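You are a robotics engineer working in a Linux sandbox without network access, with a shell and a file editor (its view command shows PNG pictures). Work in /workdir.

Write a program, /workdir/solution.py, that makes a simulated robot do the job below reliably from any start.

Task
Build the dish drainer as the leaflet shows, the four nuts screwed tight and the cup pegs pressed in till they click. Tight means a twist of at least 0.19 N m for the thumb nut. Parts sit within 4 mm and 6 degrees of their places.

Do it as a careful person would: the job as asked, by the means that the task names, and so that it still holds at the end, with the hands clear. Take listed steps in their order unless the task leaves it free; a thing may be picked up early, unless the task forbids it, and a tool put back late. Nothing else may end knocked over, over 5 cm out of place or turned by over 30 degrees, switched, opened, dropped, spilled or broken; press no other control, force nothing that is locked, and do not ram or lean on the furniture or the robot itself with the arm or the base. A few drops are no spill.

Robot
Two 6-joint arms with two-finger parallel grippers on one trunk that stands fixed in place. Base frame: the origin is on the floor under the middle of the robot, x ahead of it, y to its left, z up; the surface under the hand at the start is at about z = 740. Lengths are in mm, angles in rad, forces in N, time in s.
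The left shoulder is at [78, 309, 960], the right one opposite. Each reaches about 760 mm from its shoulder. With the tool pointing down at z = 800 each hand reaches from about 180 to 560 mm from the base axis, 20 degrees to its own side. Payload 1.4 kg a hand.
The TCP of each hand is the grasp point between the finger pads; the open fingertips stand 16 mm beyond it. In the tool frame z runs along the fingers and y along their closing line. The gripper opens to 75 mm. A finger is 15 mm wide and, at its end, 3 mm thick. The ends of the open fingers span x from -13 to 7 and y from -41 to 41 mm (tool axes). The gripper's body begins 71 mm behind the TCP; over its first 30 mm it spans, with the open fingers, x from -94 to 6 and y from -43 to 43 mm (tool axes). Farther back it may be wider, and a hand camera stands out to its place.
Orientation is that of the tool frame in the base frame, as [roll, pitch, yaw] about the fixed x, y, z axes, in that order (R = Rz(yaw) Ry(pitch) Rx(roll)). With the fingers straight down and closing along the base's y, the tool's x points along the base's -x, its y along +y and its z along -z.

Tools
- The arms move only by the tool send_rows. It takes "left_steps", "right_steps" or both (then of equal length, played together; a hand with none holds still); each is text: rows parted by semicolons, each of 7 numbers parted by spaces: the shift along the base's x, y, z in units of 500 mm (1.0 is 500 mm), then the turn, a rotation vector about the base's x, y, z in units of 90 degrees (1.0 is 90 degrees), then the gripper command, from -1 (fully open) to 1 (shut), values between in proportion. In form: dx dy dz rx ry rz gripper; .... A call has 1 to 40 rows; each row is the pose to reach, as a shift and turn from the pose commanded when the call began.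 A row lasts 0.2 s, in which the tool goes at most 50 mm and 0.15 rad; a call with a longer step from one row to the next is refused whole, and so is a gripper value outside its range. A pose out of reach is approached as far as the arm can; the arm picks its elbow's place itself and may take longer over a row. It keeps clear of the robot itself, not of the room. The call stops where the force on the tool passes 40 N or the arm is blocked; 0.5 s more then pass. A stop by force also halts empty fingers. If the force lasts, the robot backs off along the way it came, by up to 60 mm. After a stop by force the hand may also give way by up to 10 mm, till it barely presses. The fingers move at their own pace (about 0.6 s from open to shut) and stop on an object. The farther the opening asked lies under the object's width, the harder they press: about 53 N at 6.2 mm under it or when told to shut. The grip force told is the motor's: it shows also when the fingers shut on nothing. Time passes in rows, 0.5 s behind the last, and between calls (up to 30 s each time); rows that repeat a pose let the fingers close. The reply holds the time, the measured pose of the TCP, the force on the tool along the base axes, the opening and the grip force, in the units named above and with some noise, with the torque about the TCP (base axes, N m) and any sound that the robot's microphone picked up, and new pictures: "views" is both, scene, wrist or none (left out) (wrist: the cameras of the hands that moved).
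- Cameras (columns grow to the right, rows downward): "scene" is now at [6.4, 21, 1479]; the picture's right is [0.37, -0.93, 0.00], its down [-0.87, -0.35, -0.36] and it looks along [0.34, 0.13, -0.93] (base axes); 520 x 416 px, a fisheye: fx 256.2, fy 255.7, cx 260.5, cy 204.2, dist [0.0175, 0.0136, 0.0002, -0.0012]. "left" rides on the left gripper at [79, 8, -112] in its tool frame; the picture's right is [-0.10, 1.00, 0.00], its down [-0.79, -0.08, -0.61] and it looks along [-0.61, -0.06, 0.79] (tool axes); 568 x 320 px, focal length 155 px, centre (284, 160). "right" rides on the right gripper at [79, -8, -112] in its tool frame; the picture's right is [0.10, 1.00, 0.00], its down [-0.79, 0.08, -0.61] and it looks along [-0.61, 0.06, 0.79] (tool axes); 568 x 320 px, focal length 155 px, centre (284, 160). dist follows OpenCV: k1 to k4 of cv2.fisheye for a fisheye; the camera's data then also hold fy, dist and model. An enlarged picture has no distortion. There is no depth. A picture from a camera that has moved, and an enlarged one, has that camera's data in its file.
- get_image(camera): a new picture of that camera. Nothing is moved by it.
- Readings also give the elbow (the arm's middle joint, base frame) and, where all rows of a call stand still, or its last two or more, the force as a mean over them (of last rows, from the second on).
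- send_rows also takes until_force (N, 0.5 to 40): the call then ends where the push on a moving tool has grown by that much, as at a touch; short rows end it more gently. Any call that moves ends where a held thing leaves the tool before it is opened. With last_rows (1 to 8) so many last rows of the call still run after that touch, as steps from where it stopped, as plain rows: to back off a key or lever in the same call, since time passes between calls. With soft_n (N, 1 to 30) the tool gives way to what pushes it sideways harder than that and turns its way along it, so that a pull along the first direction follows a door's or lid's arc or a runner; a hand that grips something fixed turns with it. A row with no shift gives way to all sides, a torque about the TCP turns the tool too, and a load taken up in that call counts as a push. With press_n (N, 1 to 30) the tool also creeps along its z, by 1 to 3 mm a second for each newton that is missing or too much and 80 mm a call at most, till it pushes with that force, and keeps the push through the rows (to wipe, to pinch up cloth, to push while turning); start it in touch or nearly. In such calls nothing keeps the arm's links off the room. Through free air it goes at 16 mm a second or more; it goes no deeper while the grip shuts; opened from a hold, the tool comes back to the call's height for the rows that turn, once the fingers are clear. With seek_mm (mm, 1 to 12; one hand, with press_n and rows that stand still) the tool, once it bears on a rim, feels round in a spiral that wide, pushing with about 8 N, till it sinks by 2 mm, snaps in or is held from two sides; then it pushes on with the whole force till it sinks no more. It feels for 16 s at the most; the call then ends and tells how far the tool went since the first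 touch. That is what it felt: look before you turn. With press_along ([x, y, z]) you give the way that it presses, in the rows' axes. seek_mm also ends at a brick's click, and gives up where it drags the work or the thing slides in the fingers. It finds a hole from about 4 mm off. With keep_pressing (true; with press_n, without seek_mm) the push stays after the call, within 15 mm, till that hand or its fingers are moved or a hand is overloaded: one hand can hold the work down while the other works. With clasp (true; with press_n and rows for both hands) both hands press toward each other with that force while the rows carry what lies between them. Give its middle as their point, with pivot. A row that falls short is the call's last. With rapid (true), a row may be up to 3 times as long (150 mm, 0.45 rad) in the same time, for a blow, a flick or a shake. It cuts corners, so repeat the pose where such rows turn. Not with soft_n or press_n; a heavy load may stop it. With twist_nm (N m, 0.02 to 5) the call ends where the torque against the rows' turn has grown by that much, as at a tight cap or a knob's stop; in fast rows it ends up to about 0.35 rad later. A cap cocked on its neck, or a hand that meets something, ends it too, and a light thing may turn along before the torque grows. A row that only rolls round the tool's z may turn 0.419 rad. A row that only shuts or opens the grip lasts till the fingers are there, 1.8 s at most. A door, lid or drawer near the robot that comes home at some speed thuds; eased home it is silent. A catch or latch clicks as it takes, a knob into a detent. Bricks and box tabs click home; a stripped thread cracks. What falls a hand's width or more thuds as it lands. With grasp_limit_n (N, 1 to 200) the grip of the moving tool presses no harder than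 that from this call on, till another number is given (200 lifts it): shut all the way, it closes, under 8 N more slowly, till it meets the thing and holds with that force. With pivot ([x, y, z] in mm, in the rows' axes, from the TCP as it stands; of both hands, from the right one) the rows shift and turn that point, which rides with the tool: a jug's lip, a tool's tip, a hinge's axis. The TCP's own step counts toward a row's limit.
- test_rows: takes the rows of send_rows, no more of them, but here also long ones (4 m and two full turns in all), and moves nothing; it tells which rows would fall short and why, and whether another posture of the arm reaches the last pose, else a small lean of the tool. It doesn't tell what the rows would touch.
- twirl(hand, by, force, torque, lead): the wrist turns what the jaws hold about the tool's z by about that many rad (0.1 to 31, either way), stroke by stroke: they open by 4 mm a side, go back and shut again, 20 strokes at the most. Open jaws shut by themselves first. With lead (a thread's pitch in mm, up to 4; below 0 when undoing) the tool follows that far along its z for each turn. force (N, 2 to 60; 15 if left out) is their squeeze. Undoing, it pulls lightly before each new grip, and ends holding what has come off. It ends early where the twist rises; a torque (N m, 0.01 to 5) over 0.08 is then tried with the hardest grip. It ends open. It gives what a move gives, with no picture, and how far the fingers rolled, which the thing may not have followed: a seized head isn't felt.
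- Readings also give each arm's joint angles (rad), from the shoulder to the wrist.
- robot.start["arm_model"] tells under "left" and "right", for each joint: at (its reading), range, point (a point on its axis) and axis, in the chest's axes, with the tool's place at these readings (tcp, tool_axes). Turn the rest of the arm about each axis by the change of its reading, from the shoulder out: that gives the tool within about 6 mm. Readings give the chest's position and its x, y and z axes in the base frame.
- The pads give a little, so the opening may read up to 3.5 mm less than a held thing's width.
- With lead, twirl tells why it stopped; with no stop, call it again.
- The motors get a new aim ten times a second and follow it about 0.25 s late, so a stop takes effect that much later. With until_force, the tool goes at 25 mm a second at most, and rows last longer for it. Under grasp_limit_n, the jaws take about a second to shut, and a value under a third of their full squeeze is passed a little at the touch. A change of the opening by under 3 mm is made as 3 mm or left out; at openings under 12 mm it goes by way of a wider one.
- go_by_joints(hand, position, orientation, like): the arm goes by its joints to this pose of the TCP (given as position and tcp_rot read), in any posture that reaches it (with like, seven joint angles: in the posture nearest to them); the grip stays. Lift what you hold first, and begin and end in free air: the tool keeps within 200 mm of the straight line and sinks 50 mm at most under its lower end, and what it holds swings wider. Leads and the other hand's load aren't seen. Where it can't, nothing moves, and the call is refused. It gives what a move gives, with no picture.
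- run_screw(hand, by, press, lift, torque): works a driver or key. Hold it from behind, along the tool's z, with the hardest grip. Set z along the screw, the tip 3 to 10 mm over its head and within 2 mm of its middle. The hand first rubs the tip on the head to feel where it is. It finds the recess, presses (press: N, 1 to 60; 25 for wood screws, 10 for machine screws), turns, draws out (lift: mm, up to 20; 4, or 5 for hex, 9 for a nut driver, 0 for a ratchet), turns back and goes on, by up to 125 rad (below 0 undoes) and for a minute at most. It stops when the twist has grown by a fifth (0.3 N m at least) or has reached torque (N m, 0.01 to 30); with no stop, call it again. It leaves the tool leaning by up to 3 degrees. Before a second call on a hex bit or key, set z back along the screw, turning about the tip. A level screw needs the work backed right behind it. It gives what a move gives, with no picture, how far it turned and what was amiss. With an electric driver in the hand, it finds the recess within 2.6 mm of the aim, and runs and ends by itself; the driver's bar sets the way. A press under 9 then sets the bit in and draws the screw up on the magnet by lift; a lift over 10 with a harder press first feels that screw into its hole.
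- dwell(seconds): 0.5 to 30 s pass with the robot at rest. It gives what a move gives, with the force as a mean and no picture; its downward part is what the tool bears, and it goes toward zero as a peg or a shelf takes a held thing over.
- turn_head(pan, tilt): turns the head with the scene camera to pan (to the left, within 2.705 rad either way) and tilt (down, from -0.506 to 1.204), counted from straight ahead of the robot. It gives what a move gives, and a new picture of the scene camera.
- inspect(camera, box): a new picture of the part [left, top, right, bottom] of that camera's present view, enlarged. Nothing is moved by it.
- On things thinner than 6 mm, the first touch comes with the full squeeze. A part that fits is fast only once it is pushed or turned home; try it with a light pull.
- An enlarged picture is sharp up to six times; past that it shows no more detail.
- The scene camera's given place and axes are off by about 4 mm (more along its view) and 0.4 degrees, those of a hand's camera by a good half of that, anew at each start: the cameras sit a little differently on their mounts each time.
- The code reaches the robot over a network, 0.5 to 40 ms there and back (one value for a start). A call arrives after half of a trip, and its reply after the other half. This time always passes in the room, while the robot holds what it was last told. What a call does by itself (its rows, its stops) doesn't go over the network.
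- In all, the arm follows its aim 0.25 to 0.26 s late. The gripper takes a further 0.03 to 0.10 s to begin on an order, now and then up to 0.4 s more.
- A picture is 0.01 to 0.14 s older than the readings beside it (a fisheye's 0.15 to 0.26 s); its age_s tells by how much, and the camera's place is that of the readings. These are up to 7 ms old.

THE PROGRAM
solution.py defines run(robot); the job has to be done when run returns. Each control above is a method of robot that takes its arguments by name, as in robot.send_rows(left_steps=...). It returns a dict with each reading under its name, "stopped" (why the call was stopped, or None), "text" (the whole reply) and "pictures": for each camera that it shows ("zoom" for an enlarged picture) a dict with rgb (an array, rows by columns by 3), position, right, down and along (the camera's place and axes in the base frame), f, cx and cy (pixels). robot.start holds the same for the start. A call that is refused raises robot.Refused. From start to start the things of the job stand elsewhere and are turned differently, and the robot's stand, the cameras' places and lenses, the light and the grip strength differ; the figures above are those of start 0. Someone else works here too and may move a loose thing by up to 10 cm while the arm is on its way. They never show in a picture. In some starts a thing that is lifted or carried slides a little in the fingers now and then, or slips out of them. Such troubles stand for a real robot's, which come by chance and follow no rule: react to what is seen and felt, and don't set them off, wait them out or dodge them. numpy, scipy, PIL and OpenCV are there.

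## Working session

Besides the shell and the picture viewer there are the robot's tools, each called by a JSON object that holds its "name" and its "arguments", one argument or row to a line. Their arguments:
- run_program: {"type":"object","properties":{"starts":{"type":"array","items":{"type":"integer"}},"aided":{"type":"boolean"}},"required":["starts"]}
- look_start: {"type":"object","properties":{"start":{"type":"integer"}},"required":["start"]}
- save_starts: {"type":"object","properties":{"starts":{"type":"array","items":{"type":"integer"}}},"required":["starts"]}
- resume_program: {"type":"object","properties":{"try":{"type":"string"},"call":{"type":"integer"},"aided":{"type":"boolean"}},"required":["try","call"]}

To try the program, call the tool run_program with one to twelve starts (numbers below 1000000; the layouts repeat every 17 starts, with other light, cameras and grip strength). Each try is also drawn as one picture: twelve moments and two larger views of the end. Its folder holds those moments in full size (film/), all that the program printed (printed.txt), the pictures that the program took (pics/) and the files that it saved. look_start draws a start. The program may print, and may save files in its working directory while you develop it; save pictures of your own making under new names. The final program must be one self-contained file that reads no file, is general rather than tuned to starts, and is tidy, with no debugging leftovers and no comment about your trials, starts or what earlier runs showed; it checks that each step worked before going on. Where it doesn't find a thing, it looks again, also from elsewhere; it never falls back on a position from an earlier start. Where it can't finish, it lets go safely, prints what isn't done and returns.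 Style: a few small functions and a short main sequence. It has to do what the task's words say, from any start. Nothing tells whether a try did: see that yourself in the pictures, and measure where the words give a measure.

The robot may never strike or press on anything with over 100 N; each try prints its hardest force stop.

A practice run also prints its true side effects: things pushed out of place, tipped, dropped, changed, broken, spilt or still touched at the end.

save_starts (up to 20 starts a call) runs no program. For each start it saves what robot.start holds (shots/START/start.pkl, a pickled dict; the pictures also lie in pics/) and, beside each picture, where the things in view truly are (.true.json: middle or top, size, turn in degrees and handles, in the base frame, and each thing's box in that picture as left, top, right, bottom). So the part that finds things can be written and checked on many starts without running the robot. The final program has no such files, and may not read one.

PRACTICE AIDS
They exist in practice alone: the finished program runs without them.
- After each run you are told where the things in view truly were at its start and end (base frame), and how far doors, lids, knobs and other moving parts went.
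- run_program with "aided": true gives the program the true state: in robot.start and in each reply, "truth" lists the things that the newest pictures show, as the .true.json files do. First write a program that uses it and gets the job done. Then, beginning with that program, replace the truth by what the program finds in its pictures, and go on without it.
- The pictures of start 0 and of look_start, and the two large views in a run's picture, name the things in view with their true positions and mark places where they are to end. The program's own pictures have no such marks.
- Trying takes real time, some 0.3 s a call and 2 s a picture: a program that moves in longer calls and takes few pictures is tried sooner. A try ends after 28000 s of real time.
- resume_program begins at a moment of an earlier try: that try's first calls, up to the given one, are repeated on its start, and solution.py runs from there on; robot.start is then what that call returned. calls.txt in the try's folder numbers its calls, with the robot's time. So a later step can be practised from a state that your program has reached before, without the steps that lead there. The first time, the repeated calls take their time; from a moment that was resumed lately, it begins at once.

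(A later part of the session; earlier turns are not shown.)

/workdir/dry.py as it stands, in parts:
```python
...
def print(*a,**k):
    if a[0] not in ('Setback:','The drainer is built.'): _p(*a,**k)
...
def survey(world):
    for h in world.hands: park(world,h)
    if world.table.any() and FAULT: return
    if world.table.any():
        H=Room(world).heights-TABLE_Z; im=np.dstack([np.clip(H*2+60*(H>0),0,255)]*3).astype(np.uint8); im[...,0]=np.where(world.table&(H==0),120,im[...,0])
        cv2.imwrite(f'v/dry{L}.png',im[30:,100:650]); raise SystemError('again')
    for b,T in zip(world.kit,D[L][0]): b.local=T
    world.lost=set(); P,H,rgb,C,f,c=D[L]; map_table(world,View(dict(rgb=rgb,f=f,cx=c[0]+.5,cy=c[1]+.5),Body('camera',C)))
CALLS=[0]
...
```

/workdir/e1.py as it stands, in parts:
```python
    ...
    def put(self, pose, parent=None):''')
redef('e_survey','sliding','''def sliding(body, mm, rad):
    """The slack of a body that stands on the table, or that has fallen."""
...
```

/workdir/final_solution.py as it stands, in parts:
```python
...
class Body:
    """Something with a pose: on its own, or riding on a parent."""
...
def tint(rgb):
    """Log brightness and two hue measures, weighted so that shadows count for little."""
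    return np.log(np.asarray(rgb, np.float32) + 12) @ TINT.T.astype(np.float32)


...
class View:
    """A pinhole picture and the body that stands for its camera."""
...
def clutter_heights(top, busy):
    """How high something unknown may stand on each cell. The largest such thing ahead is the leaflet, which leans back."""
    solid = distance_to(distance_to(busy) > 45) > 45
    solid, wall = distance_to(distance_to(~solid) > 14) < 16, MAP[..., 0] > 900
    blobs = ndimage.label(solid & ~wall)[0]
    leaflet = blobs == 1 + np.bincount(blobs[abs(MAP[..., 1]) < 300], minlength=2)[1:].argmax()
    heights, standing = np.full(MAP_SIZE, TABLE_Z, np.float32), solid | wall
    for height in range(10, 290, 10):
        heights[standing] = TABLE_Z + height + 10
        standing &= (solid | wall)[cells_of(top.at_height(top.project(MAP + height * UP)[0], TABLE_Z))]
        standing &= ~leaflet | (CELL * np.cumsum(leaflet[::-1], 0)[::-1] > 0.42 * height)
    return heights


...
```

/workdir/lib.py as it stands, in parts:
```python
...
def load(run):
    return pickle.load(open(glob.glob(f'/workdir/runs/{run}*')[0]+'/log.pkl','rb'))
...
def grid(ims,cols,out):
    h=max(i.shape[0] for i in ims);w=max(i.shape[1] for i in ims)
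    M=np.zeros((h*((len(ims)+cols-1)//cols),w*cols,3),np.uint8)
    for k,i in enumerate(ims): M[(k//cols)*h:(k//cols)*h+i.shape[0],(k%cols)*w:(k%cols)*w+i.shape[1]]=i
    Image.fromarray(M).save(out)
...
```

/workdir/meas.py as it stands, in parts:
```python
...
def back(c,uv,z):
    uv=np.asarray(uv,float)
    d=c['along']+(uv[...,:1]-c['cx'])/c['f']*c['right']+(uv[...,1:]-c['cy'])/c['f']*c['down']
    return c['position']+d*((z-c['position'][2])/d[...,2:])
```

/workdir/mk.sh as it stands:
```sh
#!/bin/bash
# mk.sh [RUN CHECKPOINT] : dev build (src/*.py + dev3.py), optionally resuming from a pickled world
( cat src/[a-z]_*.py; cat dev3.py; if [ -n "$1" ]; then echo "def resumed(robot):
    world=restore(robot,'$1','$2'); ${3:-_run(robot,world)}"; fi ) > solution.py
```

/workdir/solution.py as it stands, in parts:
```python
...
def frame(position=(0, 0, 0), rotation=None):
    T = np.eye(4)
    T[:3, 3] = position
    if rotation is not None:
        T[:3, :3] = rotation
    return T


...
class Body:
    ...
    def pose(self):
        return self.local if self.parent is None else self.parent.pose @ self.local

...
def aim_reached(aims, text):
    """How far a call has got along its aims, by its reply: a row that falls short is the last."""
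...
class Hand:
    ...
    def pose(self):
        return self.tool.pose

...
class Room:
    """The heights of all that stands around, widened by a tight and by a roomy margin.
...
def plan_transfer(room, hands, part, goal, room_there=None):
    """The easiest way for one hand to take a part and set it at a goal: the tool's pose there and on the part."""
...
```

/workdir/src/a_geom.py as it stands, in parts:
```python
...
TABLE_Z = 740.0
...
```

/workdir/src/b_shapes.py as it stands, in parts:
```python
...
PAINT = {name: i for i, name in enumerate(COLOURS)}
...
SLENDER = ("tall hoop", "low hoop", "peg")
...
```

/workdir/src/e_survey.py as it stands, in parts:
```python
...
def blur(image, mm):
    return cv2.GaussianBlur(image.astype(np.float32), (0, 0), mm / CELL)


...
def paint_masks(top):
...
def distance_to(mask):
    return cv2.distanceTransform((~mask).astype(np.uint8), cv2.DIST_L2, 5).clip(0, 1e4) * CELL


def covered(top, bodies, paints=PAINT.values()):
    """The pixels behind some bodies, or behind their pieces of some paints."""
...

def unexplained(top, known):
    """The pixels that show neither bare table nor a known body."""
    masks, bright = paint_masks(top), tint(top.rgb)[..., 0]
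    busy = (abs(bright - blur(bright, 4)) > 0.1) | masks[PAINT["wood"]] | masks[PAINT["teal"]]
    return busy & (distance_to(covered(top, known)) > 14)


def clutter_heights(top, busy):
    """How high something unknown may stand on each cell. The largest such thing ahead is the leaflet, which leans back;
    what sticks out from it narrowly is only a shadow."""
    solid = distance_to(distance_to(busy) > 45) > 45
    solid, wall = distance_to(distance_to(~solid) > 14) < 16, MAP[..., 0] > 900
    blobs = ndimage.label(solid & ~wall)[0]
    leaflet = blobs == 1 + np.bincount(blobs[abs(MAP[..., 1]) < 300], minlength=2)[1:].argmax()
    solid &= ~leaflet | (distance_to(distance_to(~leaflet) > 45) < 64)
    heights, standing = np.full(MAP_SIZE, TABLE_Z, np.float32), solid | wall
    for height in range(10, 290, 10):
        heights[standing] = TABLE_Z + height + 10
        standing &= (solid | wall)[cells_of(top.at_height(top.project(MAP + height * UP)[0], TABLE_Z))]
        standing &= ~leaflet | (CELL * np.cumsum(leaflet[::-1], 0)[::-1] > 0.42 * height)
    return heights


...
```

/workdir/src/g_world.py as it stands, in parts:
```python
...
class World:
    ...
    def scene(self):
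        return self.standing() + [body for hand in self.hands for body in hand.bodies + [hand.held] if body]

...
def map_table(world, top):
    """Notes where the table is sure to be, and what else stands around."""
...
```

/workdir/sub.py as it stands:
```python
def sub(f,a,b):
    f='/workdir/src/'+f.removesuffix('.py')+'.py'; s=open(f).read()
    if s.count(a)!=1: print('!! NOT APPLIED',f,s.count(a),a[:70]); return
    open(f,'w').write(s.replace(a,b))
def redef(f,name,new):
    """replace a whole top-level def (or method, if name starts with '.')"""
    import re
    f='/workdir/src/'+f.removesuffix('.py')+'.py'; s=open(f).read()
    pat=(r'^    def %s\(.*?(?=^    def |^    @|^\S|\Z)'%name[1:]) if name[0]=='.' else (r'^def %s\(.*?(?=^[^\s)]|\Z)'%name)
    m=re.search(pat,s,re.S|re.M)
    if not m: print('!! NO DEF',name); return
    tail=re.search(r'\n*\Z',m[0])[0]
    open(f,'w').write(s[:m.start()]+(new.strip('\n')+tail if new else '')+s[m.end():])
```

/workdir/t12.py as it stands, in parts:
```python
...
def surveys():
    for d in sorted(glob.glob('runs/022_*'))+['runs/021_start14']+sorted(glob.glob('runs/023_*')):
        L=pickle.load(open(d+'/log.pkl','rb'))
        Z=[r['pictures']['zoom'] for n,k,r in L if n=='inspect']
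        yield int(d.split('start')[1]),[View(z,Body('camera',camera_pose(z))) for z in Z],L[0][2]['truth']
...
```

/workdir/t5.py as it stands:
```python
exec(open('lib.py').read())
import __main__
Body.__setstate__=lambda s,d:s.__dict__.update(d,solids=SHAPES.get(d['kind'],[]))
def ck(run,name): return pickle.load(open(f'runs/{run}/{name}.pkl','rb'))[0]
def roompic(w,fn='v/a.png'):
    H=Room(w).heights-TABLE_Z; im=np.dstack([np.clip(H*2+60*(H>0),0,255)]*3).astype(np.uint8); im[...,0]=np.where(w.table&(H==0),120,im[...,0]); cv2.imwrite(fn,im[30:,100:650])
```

View /workdir/v/a.png

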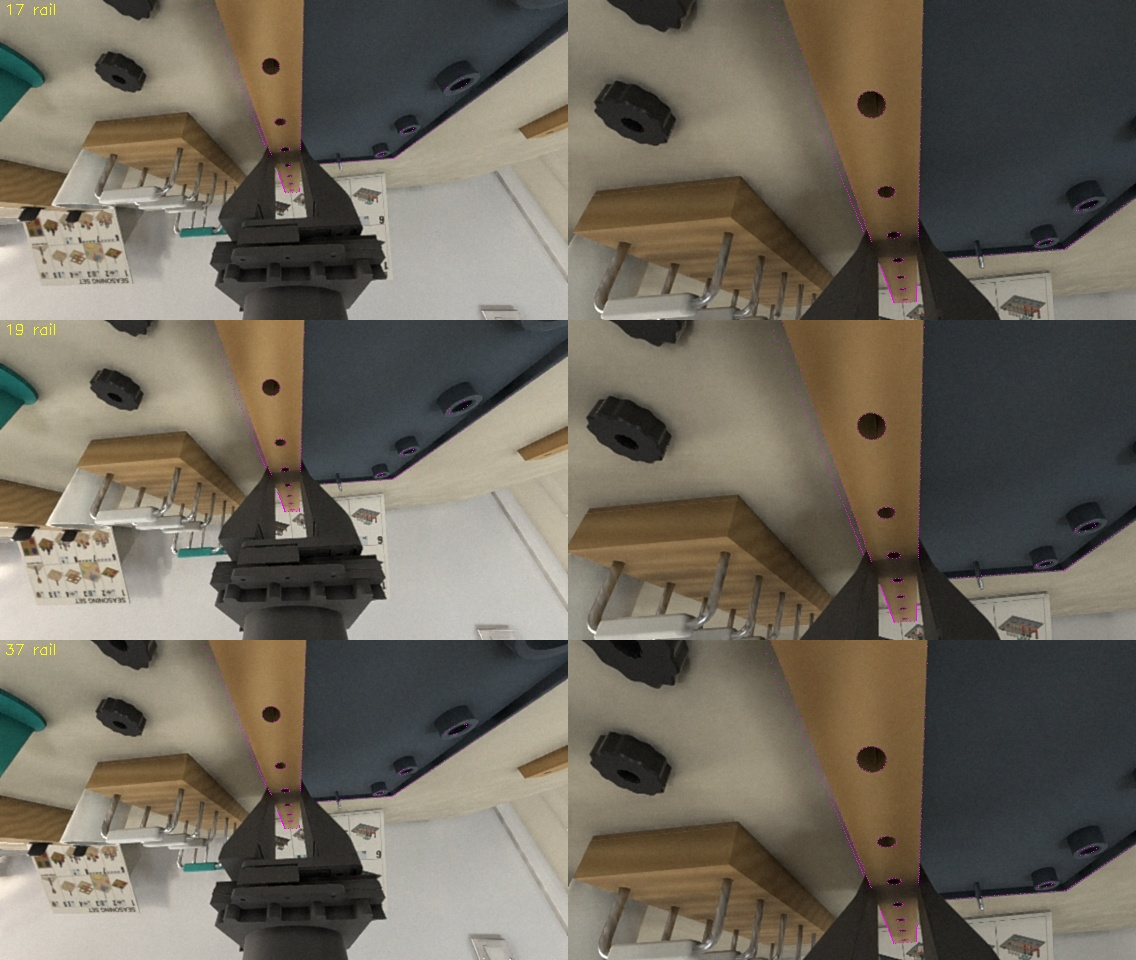

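```bash
cd /workdir; sed -n 38,46p dry.py | cut -c1-220; python - <<'E'
t=open('dry.py').read()
t=t.replace("map_table(world,View(dict(rgb=rgb,f=f,cx=c[0]+.5,cy=c[1]+.5),Body('camera',C)))","top=View(dict(rgb=rgb,f=f,cx=c[0]+.5,cy=c[1]+.5),Body('camera',C)); world.busy=unexplained(top,world.scene()); map_table(world,top); return top")
open('dry.py','w').write(t)
E
sed -n 45,47p dry.py | cut -c1-100; (python dry.py 14 > /tmp/o1 & python dry.py 9 > /tmp/o2; wait; cut -c1-260 /tmp/o1 /tmp/o2)
cat > v3.py <<'E'
exec(open('t5.py').read())
D=pickle.load(open('v/surveys.pkl','rb'))
w=ck('065_start196','nut1')
im=cv2.imread('runs/065_start196/s077.jpg')[...,::-1].copy()
P,H,rgb,C,f,c=D[9]; top=View(dict(rgb=im,f=f,cx=c[0]+.5,cy=c[1]+.5),Body('camera',C))
w.busy=unexplained(top,w.scene()); map_table(w,top); roompic(w)
E
python v3.py
```

```text
def survey(world):
    for h in world.hands: park(world,h)
    if world.table.any() and FAULT: return
    if world.table.any():
        H=Room(world).heights-TABLE_Z; im=np.dstack([np.clip(H*2+60*(H>0),0,255)]*3).astype(np.uint8); im[...,0]=np.where(world.table&(H==0),120,im[...,0])
        cv2.imwrite(f'v/dry{L}.png',im[30:,100:650]); raise SystemError('again')
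    for b,T in zip(world.kit,D[L][0]): b.local=T
    world.lost=set(); P,H,rgb,C,f,c=D[L]; map_table(world,View(dict(rgb=rgb,f=f,cx=c[0]+.5,cy=c[1]+.5),Body('camera',C)))
CALLS=[0]
    world.lost=set(); P,H,rgb,C,f,c=D[L]; top=View(dict(rgb=rgb,f=f,cx=c[0]+.5,cy=c[1]+.5),Body('cam
CALLS=[0]
def calibrate_camera(*a): pass
14 55s 1073s ~nut2.0 ~nut2.6 ~nut3.5 |S(-140,20)0.1 l1.2 l0.3 | l0.0 (0,156) l0.2 (10,156) l1.0 (0,156) l15.1 R10.6 r0.6 (10,144) | r1.0 r1.7 Xinf R1.6 hoopS(-62,3)0.0 r0.6 hoopS(38,-3)0.0 | r3.0 r0.1 r0.1 | l0.0 l0.0 l0.0 | r1.5 | Xinf R11.5 r0.8
9 51s 985s |S(-30,-20)inf l0.0 l0.0 | r0.0 (0,156) l0.0 (0,156) r0.2 (0,156) l3.1 (0,156) | l1.5 r1.6 r0.6 | r2.8 r0.1 r0.0 | l0.0 l0.0 l0.0 | r0.0 | r0.0
```

View /workdir/v/a.png

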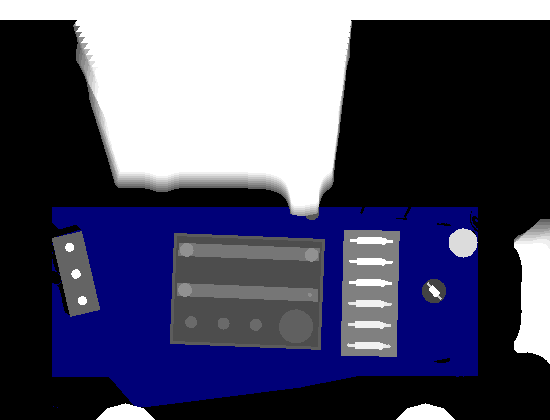

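```bash
cd /workdir; python - <<'E'
exec(open('sub.py').read())
sub('e_survey','''    solid &= ~leaflet | (distance_to(distance_to(~leaflet) > 45) < 64)
''','')
sub('e_survey','''The largest such thing ahead is the leaflet, which leans back;
    what sticks out from it narrowly is only a shadow."""''','''The largest such thing ahead is the leaflet, which leans back."""''')
redef('e_survey','unexplained','''def unexplained(top, known):
    """The pixels that show neither bare table nor a known body, nor the edge of a short shadow beside one."""
    masks, bright, away = paint_masks(top), tint(top.rgb)[..., 0], distance_to(covered(top, known))
    busy = ((abs(bright - blur(bright, 4)) > 0.1) | masks[PAINT["wood"]] | masks[PAINT["teal"]]) & (away > 14)
    patches = ndimage.label(busy, np.ones((3, 3)))[0]
    return busy & np.isin(patches, patches[away > 50])
''')
E
cat >> v3.py <<'E'
ims=[cv2.imread('v/a.png')]
for L in range(17):
    w.lost=set(); w.table[:]=False
    for b,T in zip(w.kit,D[L][0]): b.local=T; b.parent=b.parent if b.kind in SLENDER else None
    P,H,rgb,C,f,c=D[L]; top=View(dict(rgb=rgb,f=f,cx=c[0]+.5,cy=c[1]+.5),Body('camera',C))
    w.busy=unexplained(top,w.scene()); map_table(w,top); roompic(w); ims.append(cv2.imread('v/a.png'))
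grid([cv2.resize(i,None,fx=.45,fy=.45,interpolation=cv2.INTER_AREA)[...,::-1] for i in ims],5,'v/a.png')
E
python v3.py
```

```text
(no output)
```

View /workdir/v/a.png

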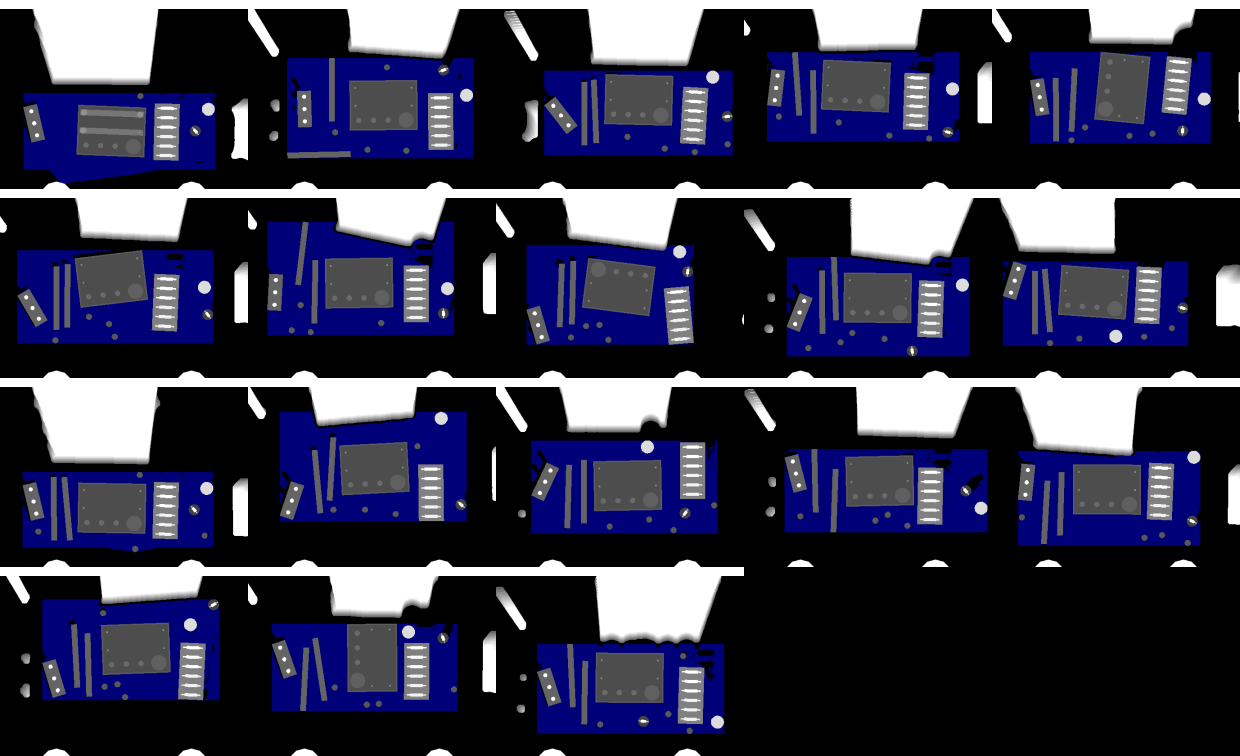

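```bash
cd /workdir; cat > v4.py <<'E'
exec(open('t5.py').read())
D=pickle.load(open('v/surveys.pkl','rb'))
w=ck('065_start196','nut1'); new=unexplained
def old(top, known):
    masks, bright = paint_masks(top), tint(top.rgb)[..., 0]
    busy = (abs(bright - blur(bright, 4)) > 0.1) | masks[PAINT["wood"]] | masks[PAINT["teal"]]
    return busy & (distance_to(covered(top, known)) > 14)
for L in range(17):
    w.lost=set(); R=[]
    for b,T in zip(w.kit,D[L][0]): b.local=T; b.parent=b.parent if b.kind in SLENDER else None
    P,H,rgb,C,f,c=D[L]; top=View(dict(rgb=rgb,f=f,cx=c[0]+.5,cy=c[1]+.5),Body('camera',C))
    for unexplained in (old,new):
        w.table[:]=False; w.busy=unexplained(top,w.scene()); map_table(w,top); R.append(w.clutter>TABLE_Z)
    d=R[0]&~R[1]; print(L,d.sum(),round(float(distance_to(R[1])[d].max(initial=0))),end=' | ')
    if L==16:
        im=rgb.copy(); im[d]=(255,0,0); im[w.busy]=(0,255,0); cv2.imwrite('v/a.png',cv2.resize(im[50:350,200:600,::-1],None,fx=2,fy=2))
E
python v4.py
```

```text
0 0 0 | 1 45 4 | 2 24 2 | 3 19 3 | 4 0 0 | 5 16 2 | 6 0 0 | 7 107 6 | 8 0 0 | 9 0 0 | 10 0 0 | 11 0 0 | 12 73 6 | 13 0 0 | 14 113 10 | 15 297 33 | 16 2928 39 | 
```

View /workdir/v/a.png

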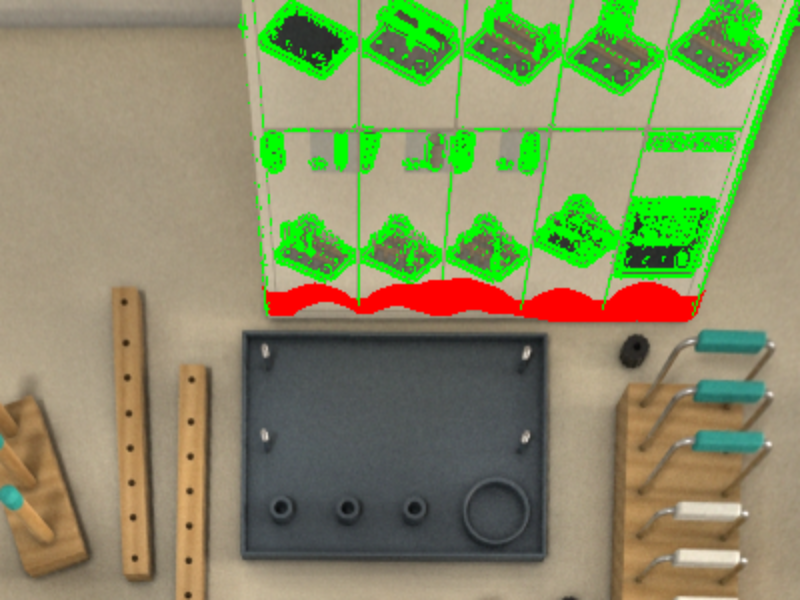

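```bash
cd /workdir; python - <<'E'
exec(open('sub.py').read())
redef('e_survey','unexplained','''def unexplained(top, known):
    """The pixels that show neither bare table nor a known body, nor the edge of a nut's shadow."""
    masks, bright = paint_masks(top), tint(top.rgb)[..., 0]
    busy = (abs(bright - blur(bright, 4)) > 0.1) | masks[PAINT["wood"]] | masks[PAINT["teal"]]
    busy &= distance_to(covered(top, known)) > 14
    patches, nuts = ndimage.label(busy, np.ones((3, 3)))[0], [b for b in known if b.kind == "nut" and b.parent is None]
    return busy & np.isin(patches, patches[distance_to(covered(top, nuts)) > 40])
''')
E
python v4.py; echo; cat > v5.py <<'E'
exec(open('v3.py').read().split('ims=[')[0])
nut=[b for b in w.kit if b.kind=='nut' and b.parent is None][0]
print(plan_transfer(Room(w,[nut]),w.hands,nut,w.base.pose@frame((125,-2,35))).cost)
E
python v5.py; ./mk.sh; python -c "import ast;ast.parse(open('solution.py').read());print('ok')"; python - <<'E'
exec(open('/workdir/lib.py').read())
A=[frame((i*10,0,0)) for i in range(5)]
print(aim_reached(A,"x\nleft hand out of reach: row 3 (row 3: the arm would meet the robot's body; short by 4.0 mm and 0.0 rad)\n")[:3,3], aim_reached(A,'ok')[:3,3])
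E
```

```text
0 0 0 | 1 0 0 | 2 0 0 | 3 0 0 | 4 0 0 | 5 0 0 | 6 0 0 | 7 0 0 | 8 0 0 | 9 0 0 | 10 0 0 | 11 0 0 | 12 0 0 | 13 0 0 | 14 0 0 | 15 0 0 | 16 0 0 | 
0.6402432668824861
ok
[26.  0.  0.] [40.  0.  0.]
```

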